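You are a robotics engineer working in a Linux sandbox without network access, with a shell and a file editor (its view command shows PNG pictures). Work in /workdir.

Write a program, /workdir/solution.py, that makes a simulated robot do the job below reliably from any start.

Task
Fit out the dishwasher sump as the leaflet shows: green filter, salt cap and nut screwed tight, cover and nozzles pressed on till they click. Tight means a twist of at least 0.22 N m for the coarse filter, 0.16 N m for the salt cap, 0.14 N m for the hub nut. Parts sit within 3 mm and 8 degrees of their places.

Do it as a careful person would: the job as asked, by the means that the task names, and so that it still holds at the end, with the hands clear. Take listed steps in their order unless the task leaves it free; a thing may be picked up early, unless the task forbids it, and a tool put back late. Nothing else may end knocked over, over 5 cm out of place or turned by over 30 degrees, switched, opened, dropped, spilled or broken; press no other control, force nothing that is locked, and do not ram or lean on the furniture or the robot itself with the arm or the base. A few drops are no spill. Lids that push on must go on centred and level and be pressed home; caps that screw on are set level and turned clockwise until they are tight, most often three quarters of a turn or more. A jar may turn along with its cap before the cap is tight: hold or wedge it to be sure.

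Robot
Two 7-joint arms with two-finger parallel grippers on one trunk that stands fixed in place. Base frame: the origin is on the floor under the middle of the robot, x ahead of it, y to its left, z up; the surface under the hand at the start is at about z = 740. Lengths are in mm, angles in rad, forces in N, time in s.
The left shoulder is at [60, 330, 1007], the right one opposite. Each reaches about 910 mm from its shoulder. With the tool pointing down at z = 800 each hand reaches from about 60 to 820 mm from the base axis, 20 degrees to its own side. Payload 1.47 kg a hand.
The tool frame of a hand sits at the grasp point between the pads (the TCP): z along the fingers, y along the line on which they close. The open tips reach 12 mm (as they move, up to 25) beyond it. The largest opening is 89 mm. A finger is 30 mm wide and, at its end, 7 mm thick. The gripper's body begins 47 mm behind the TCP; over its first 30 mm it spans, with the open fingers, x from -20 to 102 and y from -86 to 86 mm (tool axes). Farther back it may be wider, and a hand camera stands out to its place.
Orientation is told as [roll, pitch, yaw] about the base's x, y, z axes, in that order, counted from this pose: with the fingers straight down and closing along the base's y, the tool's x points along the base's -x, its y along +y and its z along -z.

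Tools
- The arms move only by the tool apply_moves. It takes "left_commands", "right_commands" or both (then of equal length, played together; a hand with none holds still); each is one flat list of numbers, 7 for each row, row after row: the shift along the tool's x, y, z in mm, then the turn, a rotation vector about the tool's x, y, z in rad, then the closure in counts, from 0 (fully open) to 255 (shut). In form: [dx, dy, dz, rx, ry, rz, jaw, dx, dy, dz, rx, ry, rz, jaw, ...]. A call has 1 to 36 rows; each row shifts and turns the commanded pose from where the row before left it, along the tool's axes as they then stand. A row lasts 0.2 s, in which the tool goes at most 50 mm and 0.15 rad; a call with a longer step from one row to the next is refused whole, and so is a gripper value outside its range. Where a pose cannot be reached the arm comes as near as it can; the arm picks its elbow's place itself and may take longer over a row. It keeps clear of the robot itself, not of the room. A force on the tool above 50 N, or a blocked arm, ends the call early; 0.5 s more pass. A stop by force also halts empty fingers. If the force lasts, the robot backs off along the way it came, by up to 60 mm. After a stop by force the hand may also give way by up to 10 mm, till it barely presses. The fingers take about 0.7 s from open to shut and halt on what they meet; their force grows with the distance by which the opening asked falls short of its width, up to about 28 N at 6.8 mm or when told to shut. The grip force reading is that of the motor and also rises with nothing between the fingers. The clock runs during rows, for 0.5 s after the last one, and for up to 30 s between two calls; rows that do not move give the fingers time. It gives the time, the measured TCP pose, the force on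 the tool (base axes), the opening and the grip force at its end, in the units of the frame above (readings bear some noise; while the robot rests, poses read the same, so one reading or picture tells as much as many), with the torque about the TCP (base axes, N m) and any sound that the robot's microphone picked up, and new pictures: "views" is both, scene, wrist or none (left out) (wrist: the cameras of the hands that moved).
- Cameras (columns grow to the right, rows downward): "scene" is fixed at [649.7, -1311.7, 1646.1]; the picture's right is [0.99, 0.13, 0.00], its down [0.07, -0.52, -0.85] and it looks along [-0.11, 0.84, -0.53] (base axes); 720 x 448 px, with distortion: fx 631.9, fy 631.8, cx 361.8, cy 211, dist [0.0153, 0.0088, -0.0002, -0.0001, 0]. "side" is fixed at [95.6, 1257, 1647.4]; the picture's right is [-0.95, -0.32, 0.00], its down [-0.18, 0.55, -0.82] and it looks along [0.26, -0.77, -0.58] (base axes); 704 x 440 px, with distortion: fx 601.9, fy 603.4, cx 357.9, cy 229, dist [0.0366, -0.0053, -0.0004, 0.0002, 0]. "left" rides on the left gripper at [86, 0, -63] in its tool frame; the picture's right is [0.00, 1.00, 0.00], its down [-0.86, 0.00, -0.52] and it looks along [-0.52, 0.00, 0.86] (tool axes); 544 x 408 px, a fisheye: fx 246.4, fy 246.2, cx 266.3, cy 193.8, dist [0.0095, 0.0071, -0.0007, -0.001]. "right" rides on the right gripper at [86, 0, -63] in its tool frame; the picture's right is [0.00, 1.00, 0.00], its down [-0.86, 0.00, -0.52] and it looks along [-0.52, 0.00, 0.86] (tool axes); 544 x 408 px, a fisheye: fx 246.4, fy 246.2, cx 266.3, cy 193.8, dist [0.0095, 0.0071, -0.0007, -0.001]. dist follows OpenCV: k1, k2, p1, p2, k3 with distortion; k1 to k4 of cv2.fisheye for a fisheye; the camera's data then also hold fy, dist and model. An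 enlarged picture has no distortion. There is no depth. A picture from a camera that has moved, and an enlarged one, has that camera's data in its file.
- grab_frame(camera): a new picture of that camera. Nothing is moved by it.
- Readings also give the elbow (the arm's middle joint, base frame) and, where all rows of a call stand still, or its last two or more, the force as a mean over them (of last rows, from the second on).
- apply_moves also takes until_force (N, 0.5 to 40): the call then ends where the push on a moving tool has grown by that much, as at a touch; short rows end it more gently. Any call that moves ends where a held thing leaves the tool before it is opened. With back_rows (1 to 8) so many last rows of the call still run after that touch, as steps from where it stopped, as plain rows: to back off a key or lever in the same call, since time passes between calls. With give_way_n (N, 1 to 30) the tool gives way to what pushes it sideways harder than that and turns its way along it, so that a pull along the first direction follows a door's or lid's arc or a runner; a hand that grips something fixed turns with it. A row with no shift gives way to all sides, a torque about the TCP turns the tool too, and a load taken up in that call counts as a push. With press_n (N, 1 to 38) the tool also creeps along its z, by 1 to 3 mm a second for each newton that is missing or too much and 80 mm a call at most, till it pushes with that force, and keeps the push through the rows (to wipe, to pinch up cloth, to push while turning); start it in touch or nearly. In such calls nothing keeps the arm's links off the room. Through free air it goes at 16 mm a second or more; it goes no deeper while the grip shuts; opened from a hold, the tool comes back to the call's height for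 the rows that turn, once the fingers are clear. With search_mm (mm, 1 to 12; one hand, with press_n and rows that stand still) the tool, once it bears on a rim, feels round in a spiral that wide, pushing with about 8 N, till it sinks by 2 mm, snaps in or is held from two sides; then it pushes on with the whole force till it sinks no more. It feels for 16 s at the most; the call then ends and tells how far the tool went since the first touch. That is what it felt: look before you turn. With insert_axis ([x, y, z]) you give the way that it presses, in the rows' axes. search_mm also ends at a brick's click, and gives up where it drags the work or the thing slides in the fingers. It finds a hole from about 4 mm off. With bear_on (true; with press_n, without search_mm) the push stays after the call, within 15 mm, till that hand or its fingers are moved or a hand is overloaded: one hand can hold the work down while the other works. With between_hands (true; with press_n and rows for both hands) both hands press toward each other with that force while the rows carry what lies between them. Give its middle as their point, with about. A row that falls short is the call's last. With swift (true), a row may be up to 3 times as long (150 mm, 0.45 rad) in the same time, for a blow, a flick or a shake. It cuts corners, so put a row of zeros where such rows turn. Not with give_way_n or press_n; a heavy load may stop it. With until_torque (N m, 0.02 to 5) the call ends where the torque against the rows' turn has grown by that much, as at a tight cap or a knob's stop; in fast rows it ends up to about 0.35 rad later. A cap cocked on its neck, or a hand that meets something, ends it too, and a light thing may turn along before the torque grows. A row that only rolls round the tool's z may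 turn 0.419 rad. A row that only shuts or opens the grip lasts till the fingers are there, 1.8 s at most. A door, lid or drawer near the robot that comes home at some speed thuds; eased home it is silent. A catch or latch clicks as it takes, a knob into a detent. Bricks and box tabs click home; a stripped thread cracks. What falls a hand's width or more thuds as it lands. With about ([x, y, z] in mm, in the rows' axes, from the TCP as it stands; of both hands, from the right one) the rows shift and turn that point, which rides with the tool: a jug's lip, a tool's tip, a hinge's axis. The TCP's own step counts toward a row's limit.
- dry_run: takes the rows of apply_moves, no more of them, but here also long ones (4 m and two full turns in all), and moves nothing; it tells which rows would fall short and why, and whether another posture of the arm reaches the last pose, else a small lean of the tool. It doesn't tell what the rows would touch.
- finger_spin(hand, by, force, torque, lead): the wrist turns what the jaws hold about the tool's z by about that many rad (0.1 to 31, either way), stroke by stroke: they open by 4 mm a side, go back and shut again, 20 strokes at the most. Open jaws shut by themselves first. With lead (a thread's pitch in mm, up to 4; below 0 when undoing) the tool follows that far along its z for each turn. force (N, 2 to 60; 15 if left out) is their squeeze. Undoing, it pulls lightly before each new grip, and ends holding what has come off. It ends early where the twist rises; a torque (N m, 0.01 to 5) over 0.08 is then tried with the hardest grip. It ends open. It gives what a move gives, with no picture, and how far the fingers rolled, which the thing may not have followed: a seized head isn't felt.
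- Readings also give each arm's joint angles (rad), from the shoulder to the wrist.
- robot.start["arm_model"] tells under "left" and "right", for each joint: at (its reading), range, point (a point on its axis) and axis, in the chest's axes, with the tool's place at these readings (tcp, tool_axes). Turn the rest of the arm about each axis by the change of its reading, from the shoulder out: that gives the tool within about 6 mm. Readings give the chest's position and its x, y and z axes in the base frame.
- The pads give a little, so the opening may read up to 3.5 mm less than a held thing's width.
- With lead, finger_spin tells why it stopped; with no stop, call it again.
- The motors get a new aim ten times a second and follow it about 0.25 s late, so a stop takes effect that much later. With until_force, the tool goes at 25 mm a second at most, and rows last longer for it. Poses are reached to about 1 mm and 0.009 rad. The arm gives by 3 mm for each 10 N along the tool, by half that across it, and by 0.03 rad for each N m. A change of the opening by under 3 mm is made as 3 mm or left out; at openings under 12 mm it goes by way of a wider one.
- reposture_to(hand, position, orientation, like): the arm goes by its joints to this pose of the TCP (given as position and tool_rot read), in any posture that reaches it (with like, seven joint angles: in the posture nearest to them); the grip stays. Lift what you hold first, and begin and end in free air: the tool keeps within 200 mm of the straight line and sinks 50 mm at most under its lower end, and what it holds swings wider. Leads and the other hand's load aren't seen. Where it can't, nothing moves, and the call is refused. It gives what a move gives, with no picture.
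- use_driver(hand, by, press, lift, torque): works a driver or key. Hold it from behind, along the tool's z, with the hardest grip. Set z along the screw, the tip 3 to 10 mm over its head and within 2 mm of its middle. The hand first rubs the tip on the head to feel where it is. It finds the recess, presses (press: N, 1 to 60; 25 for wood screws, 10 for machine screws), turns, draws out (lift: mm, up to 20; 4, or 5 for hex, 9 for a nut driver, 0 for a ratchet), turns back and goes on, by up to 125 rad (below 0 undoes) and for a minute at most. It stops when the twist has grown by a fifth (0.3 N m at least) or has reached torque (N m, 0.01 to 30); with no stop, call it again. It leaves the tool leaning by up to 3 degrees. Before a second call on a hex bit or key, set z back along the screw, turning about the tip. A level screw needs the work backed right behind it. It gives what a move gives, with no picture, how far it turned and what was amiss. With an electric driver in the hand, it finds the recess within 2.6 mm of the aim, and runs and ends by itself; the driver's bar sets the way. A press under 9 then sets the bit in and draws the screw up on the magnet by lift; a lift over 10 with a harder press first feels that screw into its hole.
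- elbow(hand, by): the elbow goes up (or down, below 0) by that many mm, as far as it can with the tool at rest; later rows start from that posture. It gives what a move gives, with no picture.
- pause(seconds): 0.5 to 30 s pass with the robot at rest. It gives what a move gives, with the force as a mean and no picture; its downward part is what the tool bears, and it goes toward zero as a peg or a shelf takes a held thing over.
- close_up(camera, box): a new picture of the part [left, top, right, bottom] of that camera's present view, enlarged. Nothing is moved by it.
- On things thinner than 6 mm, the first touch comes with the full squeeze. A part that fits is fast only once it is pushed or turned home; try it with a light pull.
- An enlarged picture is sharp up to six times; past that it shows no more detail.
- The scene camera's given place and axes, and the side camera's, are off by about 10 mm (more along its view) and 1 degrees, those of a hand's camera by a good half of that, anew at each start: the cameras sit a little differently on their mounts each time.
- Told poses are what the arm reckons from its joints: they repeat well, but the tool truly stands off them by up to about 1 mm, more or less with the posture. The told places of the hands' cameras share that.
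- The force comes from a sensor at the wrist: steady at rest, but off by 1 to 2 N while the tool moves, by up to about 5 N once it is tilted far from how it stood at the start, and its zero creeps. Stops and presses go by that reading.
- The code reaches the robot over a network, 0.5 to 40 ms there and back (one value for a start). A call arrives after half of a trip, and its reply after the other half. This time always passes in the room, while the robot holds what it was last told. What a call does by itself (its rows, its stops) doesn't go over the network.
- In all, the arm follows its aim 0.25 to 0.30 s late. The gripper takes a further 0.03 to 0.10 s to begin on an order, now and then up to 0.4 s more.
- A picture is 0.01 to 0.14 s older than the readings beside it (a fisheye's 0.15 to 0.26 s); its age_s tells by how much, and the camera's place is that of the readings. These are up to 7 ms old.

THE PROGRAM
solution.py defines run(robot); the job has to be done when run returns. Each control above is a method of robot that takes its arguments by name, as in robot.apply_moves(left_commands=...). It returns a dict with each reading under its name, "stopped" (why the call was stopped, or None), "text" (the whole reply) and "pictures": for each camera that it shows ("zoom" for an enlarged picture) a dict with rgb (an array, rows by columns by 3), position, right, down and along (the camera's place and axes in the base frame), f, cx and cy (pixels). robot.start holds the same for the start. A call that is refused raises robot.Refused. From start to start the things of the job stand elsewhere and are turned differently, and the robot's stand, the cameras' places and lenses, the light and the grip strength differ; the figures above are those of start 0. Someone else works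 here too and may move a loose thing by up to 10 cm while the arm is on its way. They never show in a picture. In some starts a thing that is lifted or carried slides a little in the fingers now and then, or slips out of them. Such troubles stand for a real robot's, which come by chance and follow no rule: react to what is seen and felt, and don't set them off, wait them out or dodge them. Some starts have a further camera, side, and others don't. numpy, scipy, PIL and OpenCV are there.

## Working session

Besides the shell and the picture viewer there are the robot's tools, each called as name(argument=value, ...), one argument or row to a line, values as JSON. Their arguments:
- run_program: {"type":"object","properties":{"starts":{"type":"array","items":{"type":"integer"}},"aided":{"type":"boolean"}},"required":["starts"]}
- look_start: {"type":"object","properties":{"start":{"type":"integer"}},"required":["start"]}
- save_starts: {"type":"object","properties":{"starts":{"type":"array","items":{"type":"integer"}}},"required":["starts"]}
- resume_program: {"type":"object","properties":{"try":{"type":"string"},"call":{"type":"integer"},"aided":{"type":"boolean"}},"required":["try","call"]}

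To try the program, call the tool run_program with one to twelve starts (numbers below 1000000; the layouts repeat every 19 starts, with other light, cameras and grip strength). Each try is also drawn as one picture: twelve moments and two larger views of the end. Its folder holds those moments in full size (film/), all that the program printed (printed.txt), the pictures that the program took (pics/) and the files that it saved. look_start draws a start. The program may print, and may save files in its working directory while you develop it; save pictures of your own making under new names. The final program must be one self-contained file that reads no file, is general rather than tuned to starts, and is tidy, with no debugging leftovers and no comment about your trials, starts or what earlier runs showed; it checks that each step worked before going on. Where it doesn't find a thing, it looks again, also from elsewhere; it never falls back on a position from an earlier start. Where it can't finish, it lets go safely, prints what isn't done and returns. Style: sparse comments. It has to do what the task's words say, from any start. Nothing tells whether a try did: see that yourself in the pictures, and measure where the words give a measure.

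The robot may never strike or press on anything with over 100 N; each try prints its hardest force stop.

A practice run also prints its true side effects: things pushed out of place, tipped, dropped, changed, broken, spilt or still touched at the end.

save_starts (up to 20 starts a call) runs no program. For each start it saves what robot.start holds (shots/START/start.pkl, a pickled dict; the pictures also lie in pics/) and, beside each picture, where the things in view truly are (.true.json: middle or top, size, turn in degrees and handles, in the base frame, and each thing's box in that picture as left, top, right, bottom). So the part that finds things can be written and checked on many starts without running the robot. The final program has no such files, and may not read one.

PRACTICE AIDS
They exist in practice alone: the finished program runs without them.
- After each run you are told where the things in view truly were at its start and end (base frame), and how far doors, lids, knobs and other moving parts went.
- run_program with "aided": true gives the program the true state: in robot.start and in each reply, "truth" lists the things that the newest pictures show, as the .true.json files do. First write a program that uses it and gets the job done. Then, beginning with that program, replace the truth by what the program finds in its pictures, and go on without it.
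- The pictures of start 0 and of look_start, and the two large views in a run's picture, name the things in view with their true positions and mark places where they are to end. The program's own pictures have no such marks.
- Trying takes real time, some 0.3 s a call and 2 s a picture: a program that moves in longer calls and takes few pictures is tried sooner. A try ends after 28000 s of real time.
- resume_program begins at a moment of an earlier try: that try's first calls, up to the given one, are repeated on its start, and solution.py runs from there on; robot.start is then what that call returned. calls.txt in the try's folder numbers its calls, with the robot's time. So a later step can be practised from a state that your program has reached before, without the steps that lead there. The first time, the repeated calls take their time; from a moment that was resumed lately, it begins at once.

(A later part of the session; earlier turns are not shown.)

```bash
cd /workdir && cat src/e_plan.py
```

```text
# ---------------------------------------------------------------- planning

class Thing:
    """A thing in the room. Once it is fitted, it rides on its base."""

    def __init__(self, kind, pose):
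        self.kind, self.place, self.base, self.drawn = kind, pose, None, None
        self.lost = self.fast = False

    @property
    def pose(self):
        return self.base.pose @ self.place if self.base else self.place

    def put(self, pose, base=None):
        self.place, self.base, self.lost = base.pose.inv() @ pose if base else pose, base, False

    @property
    def centre(self):
        return self.pose(self.kind.shape.centre)

    @property
    def tilt(self):
        return angle(self.pose.axis, Z)

    def relief(self):
        corners = self.pose(self.kind.shape.corners)
        if self.drawn is None or np.abs(corners - self.drawn[0]).max() > 0.7:
            low = np.clip(corners.min(0)[:2] - CORNER, 0, EXTENT - 1).astype(int)
            high = np.clip(corners.max(0)[:2] - CORNER + 2, 1, EXTENT).astype(int)
            heights = self.kind.shape.relief(self.pose, *(np.arange(a, b) for a, b in zip(CORNER + low, CORNER + high)))
            self.drawn = corners, np.s_[low[0]:high[0], low[1]:high[1]], heights
        return self.drawn[1:]


class Terrain:
    """The height of things seen from above, on a grid of 1 mm."""

    def __init__(self, things, floor=TABLE):
        self.plain = np.full(EXTENT, floor, np.float32)
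        for thing in things:
            cells, heights = thing.relief()
            self.plain[cells] = np.maximum(self.plain[cells], heights)
        self.grown = {0: self.plain}

    def height(self, points, margin=0):
        if margin not in self.grown:
            half = round(0.42 * margin + 0.1)
            square = cv2.dilate(self.plain, np.ones((2 * half + 1,) * 2, np.uint8))
            self.grown[margin] = cv2.dilate(square, cv2.getStructuringElement(cv2.MORPH_CROSS, (3, 3)), iterations=margin - half)
        cells = np.clip(np.rint(points[..., :2] - CORNER), 0, EXTENT - 1).astype(int)
        return self.grown[margin][cells[..., 0], cells[..., 1]]

    def gap(self, points, margin):
        """How far the points stay above everything within `margin` of them."""
        return (points[..., 2] - self.height(points, margin)).min(-1)


class Stance:
    """A pose of the tool, reached from `lead` away, with the jaws at `width` and opening by `gape`.

    `leeway` is how far the fingertips may seem to dip into what is under them.
    """

    def __init__(self, tool, width, gape=0.0, cost=0.0, lead=0 * Z, leeway=0.3):
        self.tool, self.width, self.gape, self.cost, self.lead, self.leeway = tool, width, gape, cost, lead, leeway
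        self.hold, self.part, self.hand, self.joints, self.slack, self.agreement = None, None, None, None, 0.0, 0.0

    def on(self, part, cost=0.0, lead=0 * Z):
        """This hold, given in a part's frame, with the part at that pose."""
        stance = Stance(part @ self.tool, self.width, self.gape, self.cost + cost, lead, self.leeway)
        stance.hold, stance.part = self, part
        return stance

    def dearer(self, cost):
        stance = copy.copy(self)
        stance.cost += cost
        return stance

    def nets(self):
        both = [gripper_points(round(min(width, OPEN))) for width in {self.width, self.width + self.gape}]
        return [self.tool(np.concatenate(net)) for net in zip(*both)]

    def crowding(self, terrain):
        """0 in free air, more beside things, and infinite where the gripper would touch them."""
        fingers, body = self.nets()
        for lead in (0 * Z, self.lead) if self.lead.any() else (0 * Z,):
            if terrain.gap(fingers + lead, 1) < -self.leeway or terrain.gap(body + lead, 5) < 2:
                return np.inf
        return 1.0 * (terrain.gap(fingers, 5) < -0.3) + 1.0 * (terrain.gap(body, 15) < 8)


def pinch(width, point, R, offset, depth):
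    """The tool pose that has the point between the pads, `depth` behind the tips and `offset` off their middle."""
    return Pose(point - R @ [offset, 0, reach(width) - depth], R)


def upright_holds(kind, leans):
    """Ways to take a standing part from above, in its own frame."""
    if kind in NOZZLES:
        return [Stance(pinch(18, 13.5 * Z, tool_down(np.pi, 1.5), -12.5, 5.9), 18, gape, cost) for gape, cost in ((12, 0), (6, 1))]
    width, tips = kind.grip
    sites = {PLATE: [(44, np.pi / 2, width, 0)],
             SPRAY_ARM: [(0, 0, width, 0), (45, 0, 41, 1.5), (75, 0, 36.7, 3)]}.get(kind, [(0, 0, width, 0)])
    holds = []
    for (x, yaw, width, cost), lean, offset, gape, flip in itertools.product(sites, leans, (0, 7, -7), (14, 7), (1, -1)):
        rise = (PAD + offset * np.sign(lean)) * abs(np.sin(lean))
        if rise < (kind.height - tips - 2) / 2 and (flip > 0 or x):
            tool = pinch(width, np.array([flip * x, 0, tips + rise]), tool_down(yaw, lean), offset, 0)
            holds.append(Stance(tool, width, gape, cost + 8 * abs(lean) + abs(offset) / 7 + 1.2 * (gape < 14)))
    return sorted(holds, key=lambda hold: hold.cost)


def lying_holds(kind, tilt):
    """Ways to take a part that leans toward its x by `tilt`: across its waist, or a nozzle by its ends."""
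    width, height = kind.waist
    holds = []
    for side, lean, offset, depth, gape in itertools.product((0, np.pi), np.arange(-6, 7) * 0.175, (0, 6, -6, 11, -11),
                                                             (7.5, 5.5, 4), (12, 6)):
        cost = 2 * abs(lean) + abs(offset) / 8 + (7.5 - depth) / 2 + (gape < 12)
        R = turn(-tilt * Y) @ tool_down(side, lean)
        holds.append(Stance(pinch(width, height * Z, R, offset, depth), width, gape, cost))
        if kind in NOZZLES and abs(tilt - np.pi / 2) < 0.15:
            R = turn(-np.pi / 2 * Y) @ tool_down(side + np.pi / 2, lean)
            holds.append(Stance(pinch(22, 11 * Z, R, offset, depth), 22, gape, cost + 1))
    return [hold for hold in holds if girth(kind, hold) < hold.width + 3]


def girth(kind, hold):
    """How wide the part is where the pads close on it."""
    x, y, z = hold.tool.local(kind.shape.points).T
    return 2 * np.abs(y[(np.abs(x) < PAD + 1.5) & (z < reach(hold.width))]).max(initial=0)


def landing(kind, hold):
    """How to let go of a held part over a flat floor, so that it rests in its usual way or else in another.

    Gives (cost, its pose over the origin), or None.
    """
    points, found = np.concatenate([net[::3] for net in hold.nets()]), []
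    for (rank, tilt), sign, slant in itertools.product(enumerate(kind.tilts[:3]), (1, -1), (0, 0.15, -0.15, 0.3, -0.3, 0.42, -0.42)):
        pose = resting(kind.shape, sign * tilt + slant, 0, 0, 0, 0)
        drop = max(0.0, 1 - pose(points)[:, 2].min())
        if drop < 6 and (pose @ hold.tool).axis[2] < -0.4:
            found.append((10 * rank + 8 * abs(slant) + 0.4 * drop, pose + drop * Z))
    return min(found, key=lambda each: each[0], default=None)


def lies(pose):
    return abs(pose.axis[2]) < 0.76


def turns_of(kind, pose, count=24):
    """The poses that a grip can't tell from this one. A lying part's x points down."""
    if lies(pose):
        return [Pose(pose.p, turn(bearing(pose.axis) * Z) @ turn(angle(pose.axis, Z) * Y))]
    return [pose.spun(a) for a in np.linspace(0, TAU, 2 if kind.folds == 2 else count, endpoint=False)]


def vantages(hand, point, distance):
    """Ways for the hand's camera to see the point: (tool pose, line of sight, lean, mm farther off than asked)."""
    outward = bearing(point - hand.shoulder)
    leans = [0 * Z, -0.6 * heading(outward + np.pi / 2)] + [0.33 * heading(outward + k * np.pi / 2) for k in range(4)]
    for lean, yaw, farther in itertools.product(leans, outward + np.arange(12) * TAU / 12, (0, 60, 140)):
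        R = turn(lean) @ tool_down(yaw)
        ray = R @ turn(-0.1 * Y) @ hand.lens.mount.axis
        yield Pose(point - (distance + farther) * ray - R @ hand.lens.mount.p, R), ray, norm(lean), farther


def unlike(ray, other):
    """The cost of a line of sight that is too near another one."""
    return 12 * max(0, 0.7 - angle(ray, other))
```

```bash
cd /workdir && cat src/f_robot.py
```

```text
# ---------------------------------------------------------------- getting about and looking round

class Cell:
    """The two hands and what they know of the table."""

    def __init__(self, robot):
        readings = dict(robot.start)
        self.hands = [Hand(robot, side, readings) for side in ("left", "right")]
        self.things, self.table, self.unknown, self.room = [], None, FURNITURE, TABLE
        self.dice, self.daring, self.upset = np.random.default_rng(0), 0.0, False

    def the(self, kind):
        return next((thing for thing in self.things if thing.kind is kind), None)

    def others(self, *things):
        return [thing for thing in self.things if thing not in things and not thing.lost]

    def terrain(self, *without, besides=()):
        return Terrain([*self.others(*without), *besides], np.maximum(self.unknown, self.room))

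    def nearest(self, point):
        return min(self.hands, key=lambda hand: norm(point - hand.shoulder))

    def arm_clear(self, hand, terrain, joints):
        """Which of these postures keep the arm off the things and off the robot itself."""
        limbs, other = hand.chain.limbs(joints), self.hands[hand is self.hands[0]]
        gripper = hand.chain.carry(joints, gripper_points(round(OPEN))[1][::8])
        clear = terrain.gap(limbs, 50) > 50
        for points, post, room in ((limbs, other.shoulder, 215), (limbs, other.home.p, 180), (limbs, MAST, 115),
                                   (gripper, other.shoulder, 150), (gripper, hand.shoulder, 88), (gripper, MAST, 150)):
            clear &= np.linalg.norm((points - post)[..., :2], axis=-1).min(-1) > room
        return clear

    def rate(self, hand, terrain, stances):
        """Gives each stance its posture, and adds to its cost how cramped it is."""
        for stance in stances:
            stance.hand = hand
            stance.cost += stance.crowding(terrain) + self.daring * self.dice.random()
        free = [stance for stance in stances if stance.cost < np.inf]
        if free:
            joints = hand.postures([stance.tool for stance in free])
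            leads = hand.chain.near([stance.tool + stance.lead for stance in free], joints)
            slack = np.minimum(hand.chain.slack(joints), hand.chain.slack(leads) + 0.05)
            fine = self.arm_clear(hand, terrain, np.nan_to_num(joints)) & self.arm_clear(hand, terrain, np.nan_to_num(leads))
            costs = 6 * np.maximum(0.35 - slack, 0) + 0.05 * np.abs(joints - hand.joints).sum(1)
            costs += sum(4 * (np.abs(joints - posture).max(1) < 0.25) for posture in hand.shunned)
            for stance, posture, room, cost in zip(free, joints, slack, np.where(fine & (slack > 0.1), costs, np.inf)):
                stance.joints, stance.slack, stance.cost = posture, room, stance.cost + cost

    def choose(self, hand, terrain, stances, limit=np.inf):
        """The cheapest stance that the hand can take, or None."""
        stances, best = sorted(stances, key=lambda stance: stance.cost), None
        for first in range(0, len(stances), 36):
            batch = [stance for stance in stances[first:first + 36] if stance.cost < limit]
            self.rate(hand, terrain, batch)
            for stance in batch:
                if stance.cost < limit:
                    best, limit = stance, stance.cost
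        return best

    def cross(self, hand, goal, joints):
        """Goes up, over and down to the goal, no higher than it must."""
        terrain, chain = self.terrain(hand.load), hand.chain
        fingers, body = gripper_points(round(hand.width))
        points = np.r_[fingers[::5], body, hand.hold.tool.local(hand.load.kind.shape.points[::3]) if hand.load else body[:0]]
        for level in np.arange(min(hand.aim.p[2], goal.p[2]), 1200, 25):
            (start, first), (end, last) = hand.raised(hand.aim, hand.joints, level), hand.raised(goal, joints, level)
            stops = chain.stops(first, last)
            path = np.concatenate([np.linspace(a, b, 24) for a, b in zip([first] + stops, stops)])
            if terrain.gap(chain.carry(path, points), 15).min() > 16 and terrain.gap(chain.limbs(path), 50).min() > 50:
                if start is not hand.aim:
                    hand.go(hand.aim + min(30, start.p[2] - hand.aim.p[2]) * Z, start)
                with contextlib.suppress(Refusal):
                    hand.glide(end, last)
                    if end is not goal:
                        hand.go(goal + min(30, end.p[2] - goal.p[2]) * Z, goal, pace=30)
                    return
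        raise Refusal(f"no free way was found for the {hand.side} hand")

    def park(self, hand):
        if norm(hand.aim.p - hand.home.p) > 20:
            self.cross(hand, hand.home, hand.chain.postures([hand.home])[0])

    def travel(self, hand, goal, joints):
        """Goes to the goal with the other hand out of the way. A posture that can't be got to is shunned from then on."""
        self.park(self.hands[hand is self.hands[0]])
        hand.shunned.append(joints)
        try:
            self.cross(hand, goal, joints)
        except Refusal:
            self.cross(hand, hand.midway, hand.chain.postures([hand.midway])[0])
            self.cross(hand, goal, joints)
        hand.shunned.pop()

    def look(self, hand, point, radius, *subjects):
        """A picture in which all but the subjects count as standing in the way."""
        if hand.load:
            hand.load.put(hand.carried)
        blinds = [(thing.kind.shape, thing.pose) for thing in self.others(*subjects)
                  if thing.kind not in FIXTURES[1:] and norm(thing.centre - point) < thing.kind.shape.radius + radius + 80]
        return hand.look(point, radius, blinds)

    def go_see(self, hand, point, distance, wish, *subjects):
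        """Goes to the vantage that `wish(tool, line of sight)` likes best."""
        hand.set_jaws(OPEN)
        around, stances = self.terrain(*subjects), []
        for tool, ray, lean, farther in vantages(hand, point, distance):
            hidden = around.gap(point - np.outer(np.arange(12, distance, 6), ray), 5) < 0
            stances.append(Stance(tool, OPEN, cost=wish(tool, ray) + lean + farther / 50 + 3 * hidden, lead=-12 * Z))
        stance = self.choose(hand, self.terrain(), stances)
        if not stance:
            raise Setback(f"the {hand.side} hand found no place to look from")
        self.travel(hand, stance.tool, stance.joints)
        hand.rest()

    def visit(self, hand, point, radius, distance, wish, *subjects):
        self.go_see(hand, point, distance, wish, *subjects)
        return self.look(hand, point, radius, *subjects)

    def circle(self, hand, point, radius, distance, *subjects):
        """Two pictures from different sides."""
        first = self.visit(hand, point, radius, distance, lambda tool, ray: 0, *subjects)
        return [first, self.visit(hand, point, radius, distance, lambda tool, ray: unlike(ray, point - first.camera.p), *subjects)]

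    def survey(self):
        views = []
        for hand in self.hands:
            for k, y in enumerate((520, 310, 105)):
                for x in (330, 520, 700)[::(-1) ** k]:
                    point = np.array([x, y * hand.outward, TABLE])
                    views.append(self.visit(hand, point, 175, 450, lambda tool, ray: 6 * abs(angle(ray, -Z) - 0.15), *self.things))
            hand.lens.table = table_tone(views[-9:])
        return Atlas(views)

    def spot(self, atlas, kind, floor, x, y, yaw, tilts):
        """A first fit to pictures from afar: (pose, score)."""
        views = facing(atlas.views, np.array([x, y, floor]), 1 if kind is SUMP else 3)
        known = doubt((30, 30, 8 if kind is SUMP else 2), (0.01, 0.01, 0.3)) if kind in FIXTURES else doubt((5, 5, 3), 0.3)
        return best_fit(kind, rest_poses(kind, x, y, yaw, floor, tilts), views, known, 1.0)

    def free_cells(self, things):
        return self.table & (Terrain(things).plain[::CELL, ::CELL] < TABLE + 1)

    def find_fixture(self, atlas, kind):
        allowed = ndimage.binary_erosion(self.free_cells([] if kind is SUMP else self.others()), iterations=28)
        if kind is LEAFLET:
            allowed = np.outer(atlas.xs > self.the(SUMP).centre[0] + 150, np.ones(len(atlas.ys), bool))
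        places = [place for place in atlas.places(kind, TABLE, allowed, 3) if place[0] > 0.3]
        if not places:
            raise Setback(f"the {kind.name} was not seen")
        if kind is LEAFLET:
            return resting(kind.shape, 0, places[0][3], *places[0][1:3], TABLE)
        fits = [(likeness, *self.spot(atlas, kind, TABLE, *place, [0])) for likeness, *place in places if likeness > 0.6 * places[0][0]]
        pose = max(fits, key=lambda each: 0.3 * each[0] + each[2])[1]
        return Pose([*pose.p[:2], TABLE], turn(pose.yaw * Z))

    def find_parts(self, atlas):
        """Gives the likeliest places to the parts, each place to one: first those that a fit bears out, then the rest."""
        wanted, fixtures = collections.Counter(STEPS), Terrain(self.things)
        allowed = self.free_cells([self.the(SUMP), self.the(LEAFLET)])
        places = [(*place, kind) for kind in wanted for place in atlas.places(kind, TABLE + BOARD, allowed, wanted[kind] + 15)]
        places.sort(key=lambda place: -place[0] - place[4].shape.radius / 300)
        for least, (likeness, x, y, yaw, kind) in itertools.product((LIKELY, 0), places):
            point = np.array([x, y, TABLE])
            if wanted[kind] and Terrain(thing for thing in self.things if thing.kind in STEPS).height(point, 5) == TABLE:
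                pose, score = self.spot(atlas, kind, float(fixtures.height(point)), x, y, yaw, kind.tilts[:1])
                if score > least:
                    wanted[kind] -= 1
                    self.things.append(Thing(kind, pose))
        for kind in wanted.elements():
            self.things.append(Thing(kind, Pose(self.the(SUMP).centre)))
            self.things[-1].lost = True

    def calibrate(self, hand):
        """Finds how the hand's camera sits by looking at the sump from all round, and levels the hand's readings."""
        sump, views = self.the(SUMP), []
        point = sump.pose([0, 0, DECK + 10])

        def fresh(tool, ray):
            nearest = min((norm(turn_of(tool.R @ view.tool.R.T)) for view in views), default=2)
            leaning = min((angle(tool.axis, view.tool.axis) for view in views), default=1)
            return 2 * max(0, 1.1 - nearest) + 12 * max(0, 0.3 - leaning)

        for _ in range(6):
            views.append(self.visit(hand, point, 150, 280, fresh, sump))
        level, lens = doubt((30, 30, 5), (0.003, 0.003, 0.2)), hand.lens
        for start in (0 * Z, 10 * Z, -10 * Z, 8 * X, -8 * X, 8 * Y, -8 * Y):
            lens.mount = lens.told @ Pose(start)
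            pose, _ = fit(SUMP.shape, sump.pose, views, np.geomspace(14, 5, 11), level, None, lens)
            pose, agreement = fit(SUMP.shape, pose, views, np.geomspace(4, 0.4, 11), level, Pose(pose.p, turn(pose.yaw * Z)), lens)
            if agreement > 0.48:
                break
        else:
            lens.mount = lens.told
            raise Setback(f"the {hand.side} camera did not make out the sump")
        shift = (TABLE - pose.p[2]) * Z if hand is self.hands[0] else sump.pose.p - pose.p
        hand.offset, hand.aim = hand.offset + shift, hand.aim + shift
        sump.put(Pose(pose.p + shift, turn(pose.yaw * Z)))

    def settle(self, part, views):
        """Refits a part with what it rests on taken into account."""
        kind, pose, terrain = part.kind, part.pose, self.terrain(part)
        tilt = min(kind.tilts, key=lambda tilt: abs(tilt - part.tilt))
        if abs(tilt - part.tilt) < 0.12:
            level = pose.turned(swing(pose.axis, turn(bearing(pose.axis) * Z) @ turn(tilt * Y) @ Z), part.centre)
            points = level(kind.shape.points)
            sunk = terrain.gap(points, 0)
            if abs(sunk) < 2.5 and np.ptp(terrain.height(points[points[:, 2] < points[:, 2].min() + 3], 1)) < 1 or (
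                    abs(sunk) < 2.5 and abs(tilt - part.tilt) < 0.03):
                sway = (0.003, 0.003, 0.3)
                part.put(fit(kind.shape, level + -sunk * Z, views, FINE, doubt((5, 5, 0.3), sway))[0])

    def study(self, hand, part):
        """Pins down how a part lies, from near by. False if it isn't where it was thought to be."""
        kind, radius = part.kind, part.kind.shape.radius
        for _ in range(2):
            point = part.centre
            views = self.circle(hand, point, radius + 18, 145 + 1.1 * radius, part)
            pose, score = pin_down(kind, part.pose, views, float(self.terrain(part).height(point)))
            if score < LIKELY:
                return False
            part.put(right_way_round(kind.shape, pose, views) if kind in HOLLOW else pose)
            if norm(part.centre - point) < 18:
                break
        self.settle(part, views)
        return True

    def search(self, part):
        """Looks for a part round its last place, and then all over the table."""
        kind, last = part.kind, part.centre
        for wide in (False, True):
            part.lost = True
            atlas = self.survey() if wide else Atlas(self.circle(self.nearest(last), last, 170, 330, part))
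            loose = [thing for thing in self.others() if thing.kind in STEPS and not thing.base]
            free = self.free_cells([self.the(LEAFLET)] + [thing for thing in loose if thing.kind is kind or not wide])
            ground, fits = self.terrain(*loose), []
            for floor in {BOARD, DECK, max(DECK, kind.seat[2])}:
                allowed = free & (np.abs(ground.plain[::CELL, ::CELL] - TABLE - floor) < 10)
                for likeness, x, y, yaw in atlas.places(kind, TABLE + floor, allowed, 12 if wide and floor == BOARD else 3):
                    if likeness > 0.25:
                        fits.append(self.spot(atlas, kind, float(ground.height(np.array([x, y, 0]))), x, y, yaw, kind.tilts))
            for pose, score in sorted(fits, key=lambda each: -each[1])[:3 if wide else 1]:
                part.put(pose)
                if score > SEEN and self.study(self.nearest(part.centre), part):
                    for other in self.others(part):
                        other.lost = other.kind in STEPS and not other.base and norm(other.centre - part.centre) < 12
                    return
        part.place, part.lost = Pose(last), True
        raise Setback(f"the {kind.name} was not found")
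```

```bash
cd /workdir && sed -n 1,330p src/g_job.py
```

```text
# ---------------------------------------------------------------- the job

# where round its place a part is tried, in turn
NUDGES = [0 * Z] + [r * heading(k * TAU / 6 + r) for r in (1.2, 2.4) for k in range(6)]

# how far a carried part, or a nozzle, is likely to have moved along and about the tool's axes
HELD = {False: ((0.3, 0.1, 2), (0.01, 0.05, 0.01)), True: ((1, 0.1, 0.3), (0.01, 0.03, 0.01))}


class Job(Cell):
    def seats(self, part, count):
        """The poses in which a part can be set on its place."""
        kind, sump = part.kind, self.the(SUMP)
        if kind in NOZZLES:
            arm = self.the(SPRAY_ARM)
            used = [thing.place.p[0] for thing in self.things if thing.base is arm]
            free = [x for x in NOZZLES[kind] if all(abs(x - other) > 10 for other in used)]
            frame = arm.pose if arm.base else sump.pose @ Pose(SPRAY_ARM.seat)
            sockets = [frame(x * X + kind.seat) for x in free[:2] if abs(x) == abs(free[0])]
            return [pose for socket in sockets for pose in turns_of(kind, Pose(socket), count)]
        pitch, turns = kind.thread[:2] if kind.thread else (0, 0)
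        return turns_of(kind, (sump.pose @ Pose(kind.seat) + pitch * turns * Z).spun(TAU * turns), count)

    def setting(self, hand, terrain, part, hold, count=24):
        """The best stance in which the hand sets a part on its place, of so many turns of the part."""
        stances = []
        for seat in self.seats(part, count):
            lead = STANDOFF * Z - 65 * unit((seat @ hold.tool).axis * [1, 1, 0]) if part.kind in NOZZLES else STANDOFF * Z
            stances.append(hold.on(seat, lead=lead))
        return self.choose(hand, terrain, stances)

    def settings(self, terrain, part):
        """(hold, stance at the seat) for the holds with which either hand can fit the part, cheapest first."""
        found = [(hold, self.setting(hand, terrain, part, hold))
                 for hand in self.hands for hold in upright_holds(part.kind, (0, 0.2, -0.2))]
        found = sorted((each for each in found if each[1]), key=lambda each: each[1].cost)
        return [each for each in found if each[1].slack > 0.2] or found

    def grasp(self, terrain, kind, pose, settings):
        """The best grasp from which a part at this pose goes straight to its place, or None."""
        if angle(pose.axis, Z) > 0.7 and kind not in NOZZLES:
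            return None
        best, lead = None, 20 * (Z if lies(pose) else pose.axis)
        for hold, setting in settings:
            stances = [hold.on(each, setting.cost - hold.cost, lead) for each in turns_of(kind, pose)]
            best = self.choose(setting.hand, terrain, stances, best.cost if best else np.inf) or best
        return best

    def clearings(self, terrain, kind, shoulders, near):
        """Flat, free points of the table and the boards that these shoulders reach with ease, the best first."""
        plain, inland, found = terrain.plain[::CELL, ::CELL], ndimage.binary_erosion(self.table, iterations=15), []
        for floor in (TABLE, TABLE + BOARD):
            room = CELL * ndimage.distance_transform_edt(inland & (np.abs(plain - floor) < 1.5)) - min(kind.shape.radius, 50)
            for cell in 10 * np.argwhere(room[::10, ::10] > 10):
                point = np.array([*(CORNER + CELL * cell), floor])
                strain = sum(max(0, abs(norm((point - shoulder)[:2]) - 460) - 140) for shoulder in shoulders)
                strain += max(0, 250 - norm((point - self.the(SUMP).pose([*TOWER, 0]))[:2]))
                found.append((strain / 25 - min(room[tuple(cell)], 55) / 12 + norm(point - near) / 400, point))
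        points = []
        for _, point in sorted(found, key=lambda each: each[0]):
            if all(norm(point - other) > 45 for other in points):
                points.append(point)
            if len(points) == 8:
                break
        return points

    def releases(self, hand, terrain, kind, hold, points):
        """The stances in which the hand can put a held part down at these points, cheapest first."""
        stances, lands = [], landing(kind, hold)
        for (rank, point), yaw in itertools.product(enumerate(points), np.arange(12) * TAU / 12) if lands else ():
            pose = Pose(point, turn(yaw * Z)) @ lands[1]
            under = pose(kind.shape.points)
            if terrain.height(under, 5).max() < point[2] + 2 and terrain.height(under).min() > point[2] - 2:
                stances.append(hold.on(pose + 1.0 * Z, lands[0] + 0.4 * rank, STANDOFF * Z))
        self.rate(hand, terrain, stances)
        return sorted((stance for stance in stances if stance.cost < np.inf), key=lambda stance: stance.cost)

    def detour(self, part, settings):
        """A grasp and a release that leave the part where, and the way up, it can be taken for fitting; or None."""
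        kind, pose, terrain = part.kind, part.pose, self.terrain(part)
        if part.tilt < 0.7 and kind not in NOZZLES:
            holds = upright_holds(kind, (0, 0.2, -0.2, 0.4, -0.4, 0.6, -0.6))
            stances = [hold.on(each, 0, 20 * pose.axis) for hold in holds for each in turns_of(kind, pose)]
        else:
            holds = lying_holds(kind, part.tilt if lies(pose) else np.pi * (part.tilt > 1)) if kind.waist else []
            skews = (0, 0.3, -0.3, 0.6, -0.6, 0.9, -0.9)[:7 if kind in NOZZLES else 3]
            stances = [hold.on(each.turned(turn(skew * Z), each(kind.waist[1] * Z)), 5 * abs(skew), 20 * Z)
                       for hold, each, skew in itertools.product(holds, turns_of(kind, pose, 4), skews) if abs(skew) < hold.gape / 13]
        stances = [stance for stance in stances if stance.crowding(terrain) < np.inf]
        landings = {hold: landing(kind, hold) for hold in {stance.hold for stance in stances}}
        options = []
        for hand in self.hands:
            left = [stance for stance in stances if landings[stance.hold]]
            for _ in range(3):
                grasp = self.choose(hand, terrain, [stance.dearer(landings[stance.hold][0]) for stance in left])
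                if grasp:
                    options.append(grasp)
                    left = [stance for stance in left if norm(turn_of(stance.hold.tool.R @ grasp.hold.tool.R.T)) > 0.1]
        for grasp in sorted(options, key=lambda stance: stance.cost):
            shoulders = [grasp.hand.shoulder] + [setting.hand.shoulder for _, setting in settings[:1]]
            points = self.clearings(terrain, kind, shoulders, part.centre)
            for release in self.releases(grasp.hand, terrain, kind, grasp.hold, points)[:10]:
                tilt = min(kind.tilts, key=lambda tilt: abs(tilt - angle(release.part.axis, Z)))
                floor = float(terrain.height(release.part.p))
                rest = resting(kind.shape, tilt, bearing(release.part.axis), *release.part(kind.shape.centre)[:2], floor)
                rest = rest.spun(release.part.yaw - rest.yaw) if tilt == 0 else rest
                if not settings or tilt != kind.tilts[0] or self.grasp(terrain, kind, rest, settings):
                    return grasp, release

    def pick(self, part, grasp):
        hand, kind = grasp.hand, part.kind
        hand.set_jaws(grasp.width + grasp.gape)
        self.travel(hand, grasp.tool + (grasp.lead + 20 * Z), grasp.joints)
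        if hand.play(line(hand.aim, grasp.tool + grasp.lead, 5) + line(grasp.tool + grasp.lead, grasp.tool, 4), until_force=6):
            raise Setback(f"the fingers met something beside the {kind.name}")
        hand.rest()
        view = self.look(hand, part.centre, min(kind.shape.radius + 8, 90), part)
        pose, agreement = fit(kind.shape, part.pose, [view], (2,) + FINE, doubt((2, 2, 0.2), (0.005, 0.005, 0.03)))
        if len(view.edges(kind.shape, part.pose)[0]) < 30:
            pose = part.pose
        elif agreement < SEEN:
            raise Setback(f"the {kind.name} is no longer where it was")
        error = (grasp.tool.p + pose(kind.shape.centre) - part.centre - hand.pose.p) * [1, 1, 0]
        if norm(error) > 0.8:
            hand.move(hand.aim + error)
        hand.set_jaws(0)
        if abs(hand.width - grasp.width) > min(0.5 * grasp.width, 6):
            raise Setback(f"the fingers did not close on the {kind.name}")
        hand.load, hand.hold = part, Stance(pose.inv() @ hand.pose, hand.width, grasp.gape, leeway=1.5)
        part.put(pose)
        hand.go(hand.aim + grasp.lead, hand.aim + (grasp.lead + 15 * Z), pace=10)

    def check_grip(self, hand, shift, twist):
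        """Measures how the load sits in the fingers, given how far it may have moved along the tool's axes.

        True if it has slid much further than that.
        """
        kind, hold = hand.load.kind, hand.hold
        hand.rest()
        view = self.look(hand, hand.carried(kind.shape.centre), min(kind.shape.radius + 8, 90), hand.load)
        guess = view.tool @ hold.tool.inv()
        pose, agreement = fit(kind.shape, guess, [view], (2,) + FINE, doubt(shift, twist, view.tool.R))
        if agreement < max(SEEN, 0.8 * hold.agreement):
            pads = view.tool([0, 0, reach(hand.width) - 6])
            guesses = [guess.turned(turn(a * view.tool.R[:, 1]), pads) + -drop * Z for a in (0, -0.2, 0.2) for drop in (0, 3, 6, 10)]
            pose, agreement = max([(pose, agreement + 0.05)] + [
                fit(kind.shape, each, [view], (3, 2) + FINE, doubt((3, 0.3, 3), (0.02, 0.2, 0.02), view.tool.R)) for each in guesses],
                key=lambda each: each[1])
        if agreement < SEEN + 0.05:
            raise Setback(f"the {kind.name} has moved in the fingers")
        hold.tool, hold.agreement = pose.inv() @ view.tool, agreement
        return norm(pose.p - guess.p) > 3 or angle(pose.axis, guess.axis) > 0.07

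    def let_go(self, hand, base=None):
        part, pose = hand.load, hand.carried
        hand.load = None
        part.put(pose, base)
        hand.set_jaws(hand.hold.width + hand.hold.gape)
        hand.go(hand.aim + 30 * Z, pace=10)

    def put_down(self, hand, release):
        self.travel(hand, release.tool + release.lead, release.joints)
        hand.tare()
        hand.move(release.tool + -2.5 * Z, 3, until_force=4)
        hand.ease_off()
        self.let_go(hand)

    def unload(self, hand):
        part, terrain = hand.load, self.terrain(hand.load)
        points = self.clearings(terrain, part.kind, [hand.shoulder], hand.aim.p)
        releases = self.releases(hand, terrain, part.kind, hand.hold, points)
        if not releases:
            raise Setback(f"no place was found to put the {part.kind.name} down")
        self.put_down(hand, releases[0])

    def shift(self, part, settings=()):
        """Moves a loose part to a free place. False if no way to do that is found."""
        plan = self.detour(part, settings)
        if plan:
            self.pick(part, plan[0])
            self.put_down(plan[0].hand, plan[1])
        return bool(plan)

    def bring_out(self, part):
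        """Moves a part into the open if it would be hemmed in once the parts before it are on the sump."""
        kind, sump = part.kind, self.the(SUMP)
        earlier = [Thing(each, sump.pose @ Pose(each.seat)) for each in STEPS[:STEPS.index(kind)] if each not in NOZZLES]
        settings, later = self.settings(self.terrain(part), part), self.terrain(part, besides=earlier)
        grasp = self.grasp(later, kind, part.pose, settings)
        if (not grasp or grasp.crowding(later)) and self.study(self.nearest(part.centre), part):
            self.shift(part, settings)

    def drag(self, part):
        """Draws a part into the open with the shut fingertips pressed on its top. False if they can't get there."""
        terrain, points = self.terrain(part), part.pose(part.kind.shape.points)
        floor, tops = points[:, 2].min(), points[points[:, 2] > points[:, 2].max() - 0.6]
        tops += 3 * unit(tops.mean(0) - tops)
        ground = Terrain(self.others(part), TABLE * ndimage.binary_erosion(self.table, iterations=10).repeat(CELL, 0).repeat(CELL, 1))

        def hemmed(way):
            passed = ground.height(points + np.linspace(0.2, 1, 5)[:, None, None] * way) - floor
            if ((passed > 3) & (passed < DECK - 10)).any() or np.median(passed, axis=1).min() < -10:
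                return np.inf
            beside = sum(np.clip(terrain.height(points + way, margin) - floor, 0, DECK).mean() for margin in (5, 15, 50))
            return beside + norm(way) * (1 + np.clip(passed, 0, DECK).mean()) / 8

        tips = [(0, 0), (0, 12), (0, -12)] + [(lean, -PAD * np.sign(lean)) for lean in (0.3, -0.3, 0.6, -0.6)]
        touches = [Stance(pinch(0, top, tool_down(yaw, lean), offset, 0), 0, 0, 2 * abs(lean) + abs(offset) / 20)
                   for top in tops[::len(tops) // 12 + 1] for yaw in np.arange(16) * TAU / 16 for lean, offset in tips]
        touches = [touch for touch in touches if touch.crowding(terrain) < np.inf]
        ways = [r * heading(k * TAU / 16) for r in (12, 20, 30, 45, 65, 90) for k in range(16)]
        ways = sorted((way for way in ways if hemmed(way) < hemmed(0 * Z)),
                      key=lambda way: hemmed(way) + 20 * self.daring * self.dice.random())
        for way, hand in itertools.product(ways[:20], self.hands):
            stance = self.choose(hand, terrain, [Stance(touch.tool, 0, 0, touch.cost, way) for touch in touches])
            if stance:
                break
        else:
            return False
        hand.set_jaws(0)
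        self.travel(hand, stance.tool + STANDOFF * Z, stance.joints)
        hand.go(stance.tool + 5 * Z, pace=10)
        hand.tare()
        hand.sink(stance.tool.p[2], 3)
        steps = int(norm(way) / 4)
        for _ in range(steps):
            if norm(hand.felt[:2]) < 10 and hand.pose.p[2] > stance.tool.p[2] - 3:
                hand.bear(4, way / steps, 0)
        part.put(part.pose + (hand.pose.p - stance.tool.p) * [1, 1, 0])
        hand.go(hand.aim + STANDOFF * Z, pace=10)
        return True

    def dislodge(self, part, settings):
        """Shifts a part, if need be with the spray arm turned aside; or shifts a part that hems it in; or drags it out."""
        arm = self.the(SPRAY_ARM)
        if self.shift(part, settings):
            return
        if arm.base and norm((part.centre - arm.pose.p)[:2]) < 280:
            self.turn_arm(bearing(arm.base.pose.local(part.centre) - SPRAY_ARM.seat) + np.pi / 2, 0.2)
            if self.shift(part, settings):
                return
        gaps = {thing: np.linalg.norm(thing.pose(thing.kind.shape.points) - part.centre, axis=1).min() - part.kind.shape.radius
                for thing in self.others(part) if thing.kind in STEPS and not thing.base}
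        for thing in sorted(gaps, key=gaps.get):
            if gaps[thing] < 70 and self.study(self.nearest(thing.centre), thing) and self.shift(thing):
                return
        if not self.drag(part):
            raise Setback(f"no way was found to take the {part.kind.name}")

    def present(self, nozzle):
        """Turns the spray arm if that makes the nozzle's socket much easier to reach."""
        arm, costs = self.the(SPRAY_ARM), {}
        now = arm.place
        for by in (0, 0.3, -0.3, 0.6, -0.6, 0.9, -0.9, 1.2, -1.2):
            arm.place = now.spun(by)
            settings = self.settings(self.terrain(nozzle), nozzle)
            costs[by] = settings[0][1].cost + abs(by) + 2 * bool(by) if settings else np.inf
            if costs[0] < 3:
                break
        arm.place, by = now, min(costs, key=costs.get)
        if by:
            self.turn_arm(now.yaw + by, 0.1)

    def take(self, part):
        """Gets the part into a hand that can fit it, by way of a free place if need be."""
        for _ in range(5):
            if part.kind in NOZZLES:
                self.present(part)
            if part.lost or not self.study(self.nearest(part.centre), part):
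                self.search(part)
            terrain = self.terrain(part)
            settings = self.settings(terrain, part)
            if not settings:
                raise Setback(f"the place of the {part.kind.name} is out of reach")
            grasp = self.grasp(terrain, part.kind, part.pose, settings)
            if grasp:
                self.pick(part, grasp)
                self.check_grip(grasp.hand, (0.05, 0.7, 2) if lies(part.pose) else (1, 1, 0.3), 0.05)
                return grasp.hand
            self.dislodge(part, settings)
        raise Setback(f"the {part.kind.name} would not stay as it was put")

    def sight_sump(self, hand, point):
        sump = self.the(SUMP)
        view = self.look(hand, (point + sump.pose([0, 0, DECK])) / 2, 115, sump)
        pose, agreement = fit(SUMP.shape, sump.pose, [view], (2.5, 2) + FINE[:-2], doubt((3, 3, 0.4), (0.001, 0.001, 0.03)))
        if agreement < SEEN:
            raise Setback("the sump is no longer where it was")
        sump.put(Pose(pose.p, turn(pose.yaw * Z)))

    def sight_arm(self, views, span):
        """Finds how the spray arm has turned, within `span`, and tipped on its hub."""
        arm, sump = self.the(SPRAY_ARM), self.the(SUMP)
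        level = Pose(sump.pose(SPRAY_ARM.seat), turn(arm.pose.yaw * Z))
        fits = [fit(SPRAY_ARM.shape, level.spun(a), views, (3, 2) + FINE[:-2], doubt(0.5, (0.01, 0.01, 0.1)))
                for a in np.linspace(-span, span, 2 * int(span / 0.06) + 1)]
        pose, agreement = max(fits, key=lambda each: each[1])
        if agreement < SEEN:
            raise Setback("the spray arm was not seen")
        arm.put(pose, sump)

    def bring(self, hand, over):
        """Carries the load to this height over its place and measures the grip there. Gives its seat."""
        part = hand.load
        for _ in range(3):
            setting = self.setting(hand, self.terrain(part), part, hand.hold, 72)
            if not setting:
                break
            self.travel(hand, setting.tool + setting.lead + over * Z, setting.joints)
            if not self.check_grip(hand, *HELD[part.kind in NOZZLES]):
                return setting.part
        raise Setback(f"the {part.kind.name} can't be fitted with this grip")

    def insert(self, hand):
        """Lowers the load onto its place on the sump, feeling round it if need be, and lets go."""
        part, kind, sump = hand.load, hand.load.kind, self.the(SUMP)
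        entry = kind.entry - (kind.thread[0] * kind.thread[1] if kind.thread else 0)
        seat = sump.pose.inv() @ self.bring(hand, entry - 8)
        self.sight_sump(hand, sump.pose(seat.p))
        goal, clicks = sump.pose @ seat @ hand.hold.tool, hand.clicks
        hand.go(goal + (entry + 8) * Z, pace=10)
        hand.tare()
        for nudge in NUDGES[:1 if kind.clicks else None]:
            hand.move(goal + (nudge + (entry + 4) * Z), 10)
            hand.sink(goal.p[2], 21 if kind.clicks else 5)
            hand.ease_off()
            if hand.pose.p[2] - goal.p[2] < (8.5 if kind.clicks else np.clip(entry - 3, 3.5, 6)):
                break
```

```bash
cd /workdir && sed -n 330,605p src/g_job.py
```

```text
                break
        else:
            raise Setback(f"the {kind.name} did not go onto its place")
        part.fast = kind.clicks and hand.clicks > clicks
        self.let_go(hand, sump)
        part.put(sump.pose @ seat, sump)

    def plug(self, hand):
        """Slides the held nozzle into its socket, which gives way if it is met head on, and presses it in."""
        part, arm = hand.load, self.the(SPRAY_ARM)
        planned = self.bring(hand, 0)
        seat = Pose(arm.pose.local(planned.p), turn((planned.yaw - arm.pose.yaw) * Z))
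        views = [self.look(hand, arm.pose(seat([0, 0, 9])), 50, arm)]
        self.sight_arm(views, 0.2)
        upright = turn((arm.pose @ seat).yaw * Z)
        hand.go(Pose(arm.pose(seat.p), upright) @ hand.hold.tool + STANDOFF * Z, pace=20)
        hand.rest()
        views.append(self.look(hand, arm.pose(seat([0, 0, 9])), 28, arm))
        socket, agreement = fit(SOCKET, arm.pose @ seat, views, (2,) + FINE, doubt((3, 3, 0.7), 0.001))
        if agreement < SEEN:
            raise Setback("the socket was not seen")
        goal, outward = Pose(socket.p, upright) @ hand.hold.tool, unit((socket.p - arm.pose.p) * [1, 1, 0])
        hand.go(goal + (18 * Z - 4 * outward), pace=10)
        hand.tare()
        hand.sink(goal.p[2] + 9, 2.5, 12)
        touch, clicks = hand.pose.p[2], hand.clicks
        for _ in range(5):
            if -hand.felt @ outward < 3 or touch - hand.pose.p[2] < 1:
                hand.bear(4.5, 1.4 * outward, 0)
        hand.sink(touch - 9, 8)
        if touch - hand.pose.p[2] < 2.5:
            raise Setback(f"the {part.kind.name} did not find its socket")
        if hand.clicks == clicks:
            hand.sink(touch - 9, 18, 7)
        hand.ease_off()
        part.fast = hand.clicks > clicks
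        arm.put(arm.pose.spun(wrap(bearing(hand.carried.p - arm.pose.p) - bearing(outward))), arm.base)
        self.let_go(hand, arm)
        part.put(arm.pose @ seat, arm)

    def inspect(self, part, play):
        """Makes sure that a part sits level on its place, at most `play` above it. If not, it counts as loose again."""
        kind, base, radius, views = part.kind, part.base, part.kind.shape.radius, []
        hand = min(self.hands, key=lambda hand: norm(hand.aim.p - part.centre))
        for _ in range(2):
            seen = [unit(part.centre - view.camera.p) for view in views]
            self.go_see(hand, part.centre, 145 + 1.1 * radius, lambda tool, ray: sum(unlike(ray, other) for other in seen), part)
            if kind in NOZZLES:
                self.sight_arm([self.look(hand, part.centre, 60, base, part)], 0.3)
            else:
                self.sight_sump(hand, part.centre)
            if part.fast and kind.clicks:
                return
            views.append(self.look(hand, part.centre, radius + 20, part))
            seat = base.pose @ Pose([*part.place.p[:2], kind.seat[2]], part.place.R)
            spins = np.arange(0, TAU / kind.folds, 0.3) if kind is IMPELLER else [0]
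            pose, agreement = max((fit(kind.shape, seat.spun(a) + rise * Z, views, (2,) + FINE, doubt((0.6, 0.6, 3), (0.05, 0.05, 0.2)))
                                   for a in spins for rise in np.arange(0, play, 3)), key=lambda each: each[1])
            off = seat.local(pose.p)
            if agreement > SEEN and norm(off[:2]) < 2.2 and -3 < off[2] < play and angle(pose.axis, seat.axis) < 0.08:
                part.put(seat.spun(pose.yaw - seat.yaw) + max(off[2], 0) * Z, base)
                return
        part.put(part.pose, base if part.fast else None)
        raise Setback(f"the {kind.name} does not sit on its place")

    def either(self, terrain, holds, *poses):
        """The best stance in which either hand takes a thing at the first of these poses, and can go on to the last."""
        options = []
        for hand in self.hands:
            first, last = ([hold.on(pose, lead=STANDOFF * Z) for hold in holds] for pose in (poses[0], poses[-1]))
            self.rate(hand, terrain, first + last)
            options += [(a.cost + b.cost, a) for a, b in zip(first, last)
                        if a.cost + b.cost < np.inf and hand.chain.slack(hand.chain.near([b.tool], a.joints))[0] > 0.1]
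        if not options:
            raise Setback("neither hand reaches the work")
        return min(options, key=lambda each: each[0])[1]

    def press_home(self, part):
        """Pushes a part that sits on its place down with the shut fingers till it clicks."""
        holds = [Stance(pinch(0, part.kind.height * Z, tool_down(yaw), 0, 0), 0) for yaw in np.arange(12) * TAU / 12]
        stance = self.either(self.terrain(part), holds, Pose(part.pose.p))
        hand = stance.hand
        hand.set_jaws(0)
        self.travel(hand, stance.tool + stance.lead, stance.joints)
        hand.go(stance.tool + 8 * Z, pace=10)
        hand.tare()
        clicks = hand.clicks
        hand.sink(stance.tool.p[2], 33, 24)
        hand.ease_off()
        part.fast = hand.clicks > clicks
        hand.go(stance.tool + stance.lead, pace=10)

    def screw(self, part):
        """Turns a cap that sits on its thread clockwise, stroke by stroke, till it is tight."""
        kind, sump = part.kind, self.the(SUMP)
        pitch, turns, needed, given = kind.thread
        hold, terrain = upright_holds(kind, [0])[0], self.terrain(part)
        hold.gape, hold.cost = 52 if kind.folds else 12, 0
        strokes = []
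        for hand in self.hands:
            stances = [hold.on(part.pose.spun(-a), lead=STANDOFF * Z) for a in np.arange(48) * TAU / 48]
            free = [stance.crowding(terrain) < np.inf for stance in stances]
            self.rate(hand, terrain, stances)
            for k, stance in enumerate(stances):
                if stance.cost < np.inf:
                    run = next((n for n in range(48) if not free[(k + n) % 48]), 48) - 1
                    room = 2.85 - hand.chain.sense * stance.joints[6]
                    strokes.append((min(run * TAU / 48, room, 5.0), stance))
        if not strokes:
            raise Setback(f"the {kind.name} is out of reach")
        sweep, stance = max(strokes, key=lambda each: each[0] - 0.5 * each[1].cost)
        hand = stance.hand
        hand.set_jaws(hold.width + hold.gape)
        self.travel(hand, stance.tool + stance.lead, stance.joints)
        hand.rest()
        self.sight_sump(hand, part.pose.p)
        first = stance.part.yaw

        def grip_at(a):
            return Pose(part.pose.p, turn((first - a) * Z)) @ hold.tool

        if hand.move(grip_at(0), 4, until_force=6):
            raise Setback(f"the fingers met the {kind.name}")
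        turned = skip = done = 0.0
        for _ in range(int(TAU * (turns + 1) / min(sweep, 1.8)) + 3):
            now, skip = skip + done, (first - part.pose.yaw + 0.02) % np.pi - 0.02 if kind.folds else 0
            hand.go(*(grip_at(a) for a in np.linspace(now, skip, int(abs(now - skip) / 0.13) + 2)[1:]))
            hand.set_jaws(0)
            if abs(hand.width - hold.width + 1) > 3:
                raise Setback(f"the fingers did not close on the {kind.name}")
            bare, done, stopped = hand.twist, 0.0, None
            while not stopped and done < sweep - skip - 0.02:
                ahead = TAU * turns - 0.5 - turned - done
                by = min(sweep - skip - done, ahead if ahead > 0.05 else 1.0)
                before = hand.pose
                steps = np.linspace(0, by, int(by / (0.14 if ahead > 0.05 else 0.04)) + 2)[1:]
                stopped = hand.play([hand.aim.spun(a) + -pitch * a / TAU * Z for a in steps], until_torque=0.6 * needed)
                done += (turn_of(before.R.T @ hand.pose.R)[2]) % TAU if stopped else by
            for _ in range(18 if stopped else 0):
                if hand.twist - bare > given:
                    break
                hand.play([hand.aim.spun(a) for a in np.array([1, 2, 3]) * (0.008 if kind.folds else 0.011)])
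            strain = hand.twist
            hand.set_jaws(hold.width + hold.gape)
            turned += done
            drop = min(pitch * done / TAU, max(0, part.place.p[2] - kind.seat[2]))
            part.put(part.pose.spun(-done) + -drop * Z, sump)
            if stopped and strain - hand.twist > 1.25 * needed:
                print(f"The {kind.name} is tight at {strain - hand.twist:.2f} N m.")
                part.fast = True
                hand.go(hand.aim + 30 * Z, pace=10)
                return
        raise Setback(f"the {kind.name} did not get tight")

    def regain(self):
        """Finds the sump anew, and the spray arm on it."""
        sump, arm = self.the(SUMP), self.the(SPRAY_ARM)
        views = self.circle(self.nearest(sump.centre), sump.centre, 190, 320, sump, arm)
        pose, agreement = fit(SUMP.shape, sump.pose, views, (6, 4, 3, 2) + FINE[:-2], doubt((10, 10, 0.4), (0.001, 0.001, 0.1)))
        if agreement < SEEN:
            pose = self.find_fixture(self.survey(), SUMP)
        sump.put(Pose(pose.p, turn(pose.yaw * Z)))
        if arm.base:
            self.sight_arm(views, np.pi / 2)

    def turn_arm(self, goal, limit):
        """Turns the spray arm on its hub till it lies at this angle to the sump."""
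        arm, sump = self.the(SPRAY_ARM), self.the(SUMP)
        holds = [Stance(pinch(width, np.array([x, 0, 4]), tool_down(yaw), 0, 0), width, 14, (115 - abs(x)) / 40)
                 for x, width in ((115, 30.7), (-115, 30.7), (75, 36.7), (-75, 36.7)) for yaw in (0, np.pi)]
        for _ in range(7):
            self.regain()
            error = np.clip(wrap(sump.pose.yaw + goal - arm.pose.yaw, np.pi), -0.7, 0.7)
            if abs(error) < limit:
                return
            terrain = self.terrain(arm, *(thing for thing in self.things if thing.base is arm))
            level = Pose(arm.pose.p, turn(arm.pose.yaw * Z))
            grasp = self.either(terrain, holds, level, level.spun(error))
            hand = grasp.hand
            hand.set_jaws(grasp.width + grasp.gape)
            self.travel(hand, grasp.tool + grasp.lead, grasp.joints)
            if hand.move(grasp.tool, 4, until_force=5):
                raise Setback("the fingers met the spray arm")
            hand.set_jaws(0)
            hand.play([grasp.tool.turned(turn(a * Z), level.p) for a in np.linspace(0, error, int(abs(error) / 0.03) + 2)[1:]])
            hand.set_jaws(grasp.width + grasp.gape)
            hand.go(hand.aim + STANDOFF * Z, pace=10)
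            arm.put(arm.pose.spun(error), sump)
        raise Setback("the spray arm would not stay as it was turned")

    def fit_part(self, part):
        kind = part.kind
        if not part.base:
            (self.plug if kind in NOZZLES else self.insert)(self.take(part))
        if (kind.thread or kind.clicks) and not part.fast:
            self.inspect(part, 12 if kind.thread else 9)
            (self.screw if kind.thread else self.press_home)(part)
        self.inspect(part, 2.7)

    def withdraw(self):
        """Gets the hands off the work and empty."""
        for hand in self.hands:
            if hand.load and hand.load.lost:
                hand.load.place, hand.load = Pose([*hand.carried.p[:2], TABLE]), None
            if hand.aim.p[2] < TABLE + 200:
                if not hand.load and hand.jaw > 250 and hand.width > 1:
                    hand.set_jaws(hand.width + 10)
                hand.move(hand.aim + 40 * Z, 10)
            if hand.load:
                self.unload(hand)

    def persist(self, step, *arguments, attempts=8):
        for attempt in range(attempts):
            try:
                self.daring = 0.5 * attempt
                if self.upset:
                    self.withdraw()
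                if self.upset and self.unknown == TABLE:
                    self.regain()
                self.upset = False
                return step(*arguments)
            except Setback as setback:
                trouble, self.upset = setback, True
                print(f"Setback: {setback}.")
        raise trouble

    def retire(self):
        self.withdraw()
        for hand in self.hands:
            self.park(hand)

    def get_bearings(self):
        self.things, self.unknown = [], FURNITURE
        for hand in self.hands:
            self.park(hand)
        atlas = self.survey()
        self.table = atlas.table()
        rear = atlas.xs > atlas.xs[self.table.any(1).argmax()] + 380
        furnished = rear[:, None] & ~ndimage.binary_dilation(self.table, iterations=8)
        self.room = np.where(furnished, FURNITURE, TABLE).repeat(CELL, 0).repeat(CELL, 1)
        for kind in FIXTURES[:2]:
            self.things.append(Thing(kind, self.find_fixture(atlas, kind)))
        self.unknown = TABLE + 75
        for hand in self.hands:
            self.calibrate(hand)
        atlas = Atlas(atlas.views)
        for kind in FIXTURES[2:]:
            self.things.append(Thing(kind, self.find_fixture(atlas, kind)))
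        self.find_parts(atlas)
        self.unknown = TABLE

    def do(self, kind):
        sump = self.the(SUMP)
        loose = [thing for thing in self.things if thing.kind in STEPS and not thing.base]
        for part in loose if kind in (STEPS[0], SPRAY_ARM) else ():
            beside = np.abs(sump.pose.local(part.centre)[:2]) - [149, 90]
            if part.kind is not kind and not part.lost and norm(np.maximum(beside, 0)) < 100:
                with contextlib.suppress(Setback):
                    self.persist(self.bring_out, part, attempts=2)
        self.persist(self.fit_part, min(loose, key=lambda part: (part.kind is not kind, part.lost, norm(part.centre - sump.centre))))


def run(robot):
    job, left = Job(robot), list(STEPS)
    try:
        job.persist(job.get_bearings, attempts=3)
        while left:
            job.do(left[0])
            left.pop(0)
        job.persist(job.turn_arm, 0, 0.012)
    except Setback as setback:
        print(f"Gave up: {setback}. Not done: {', '.join(kind.name for kind in left) or 'lining up the spray arm'}.")
    try:
        job.persist(job.retire, attempts=3)
    except Setback:
        print("The hands could not be drawn back.")
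```

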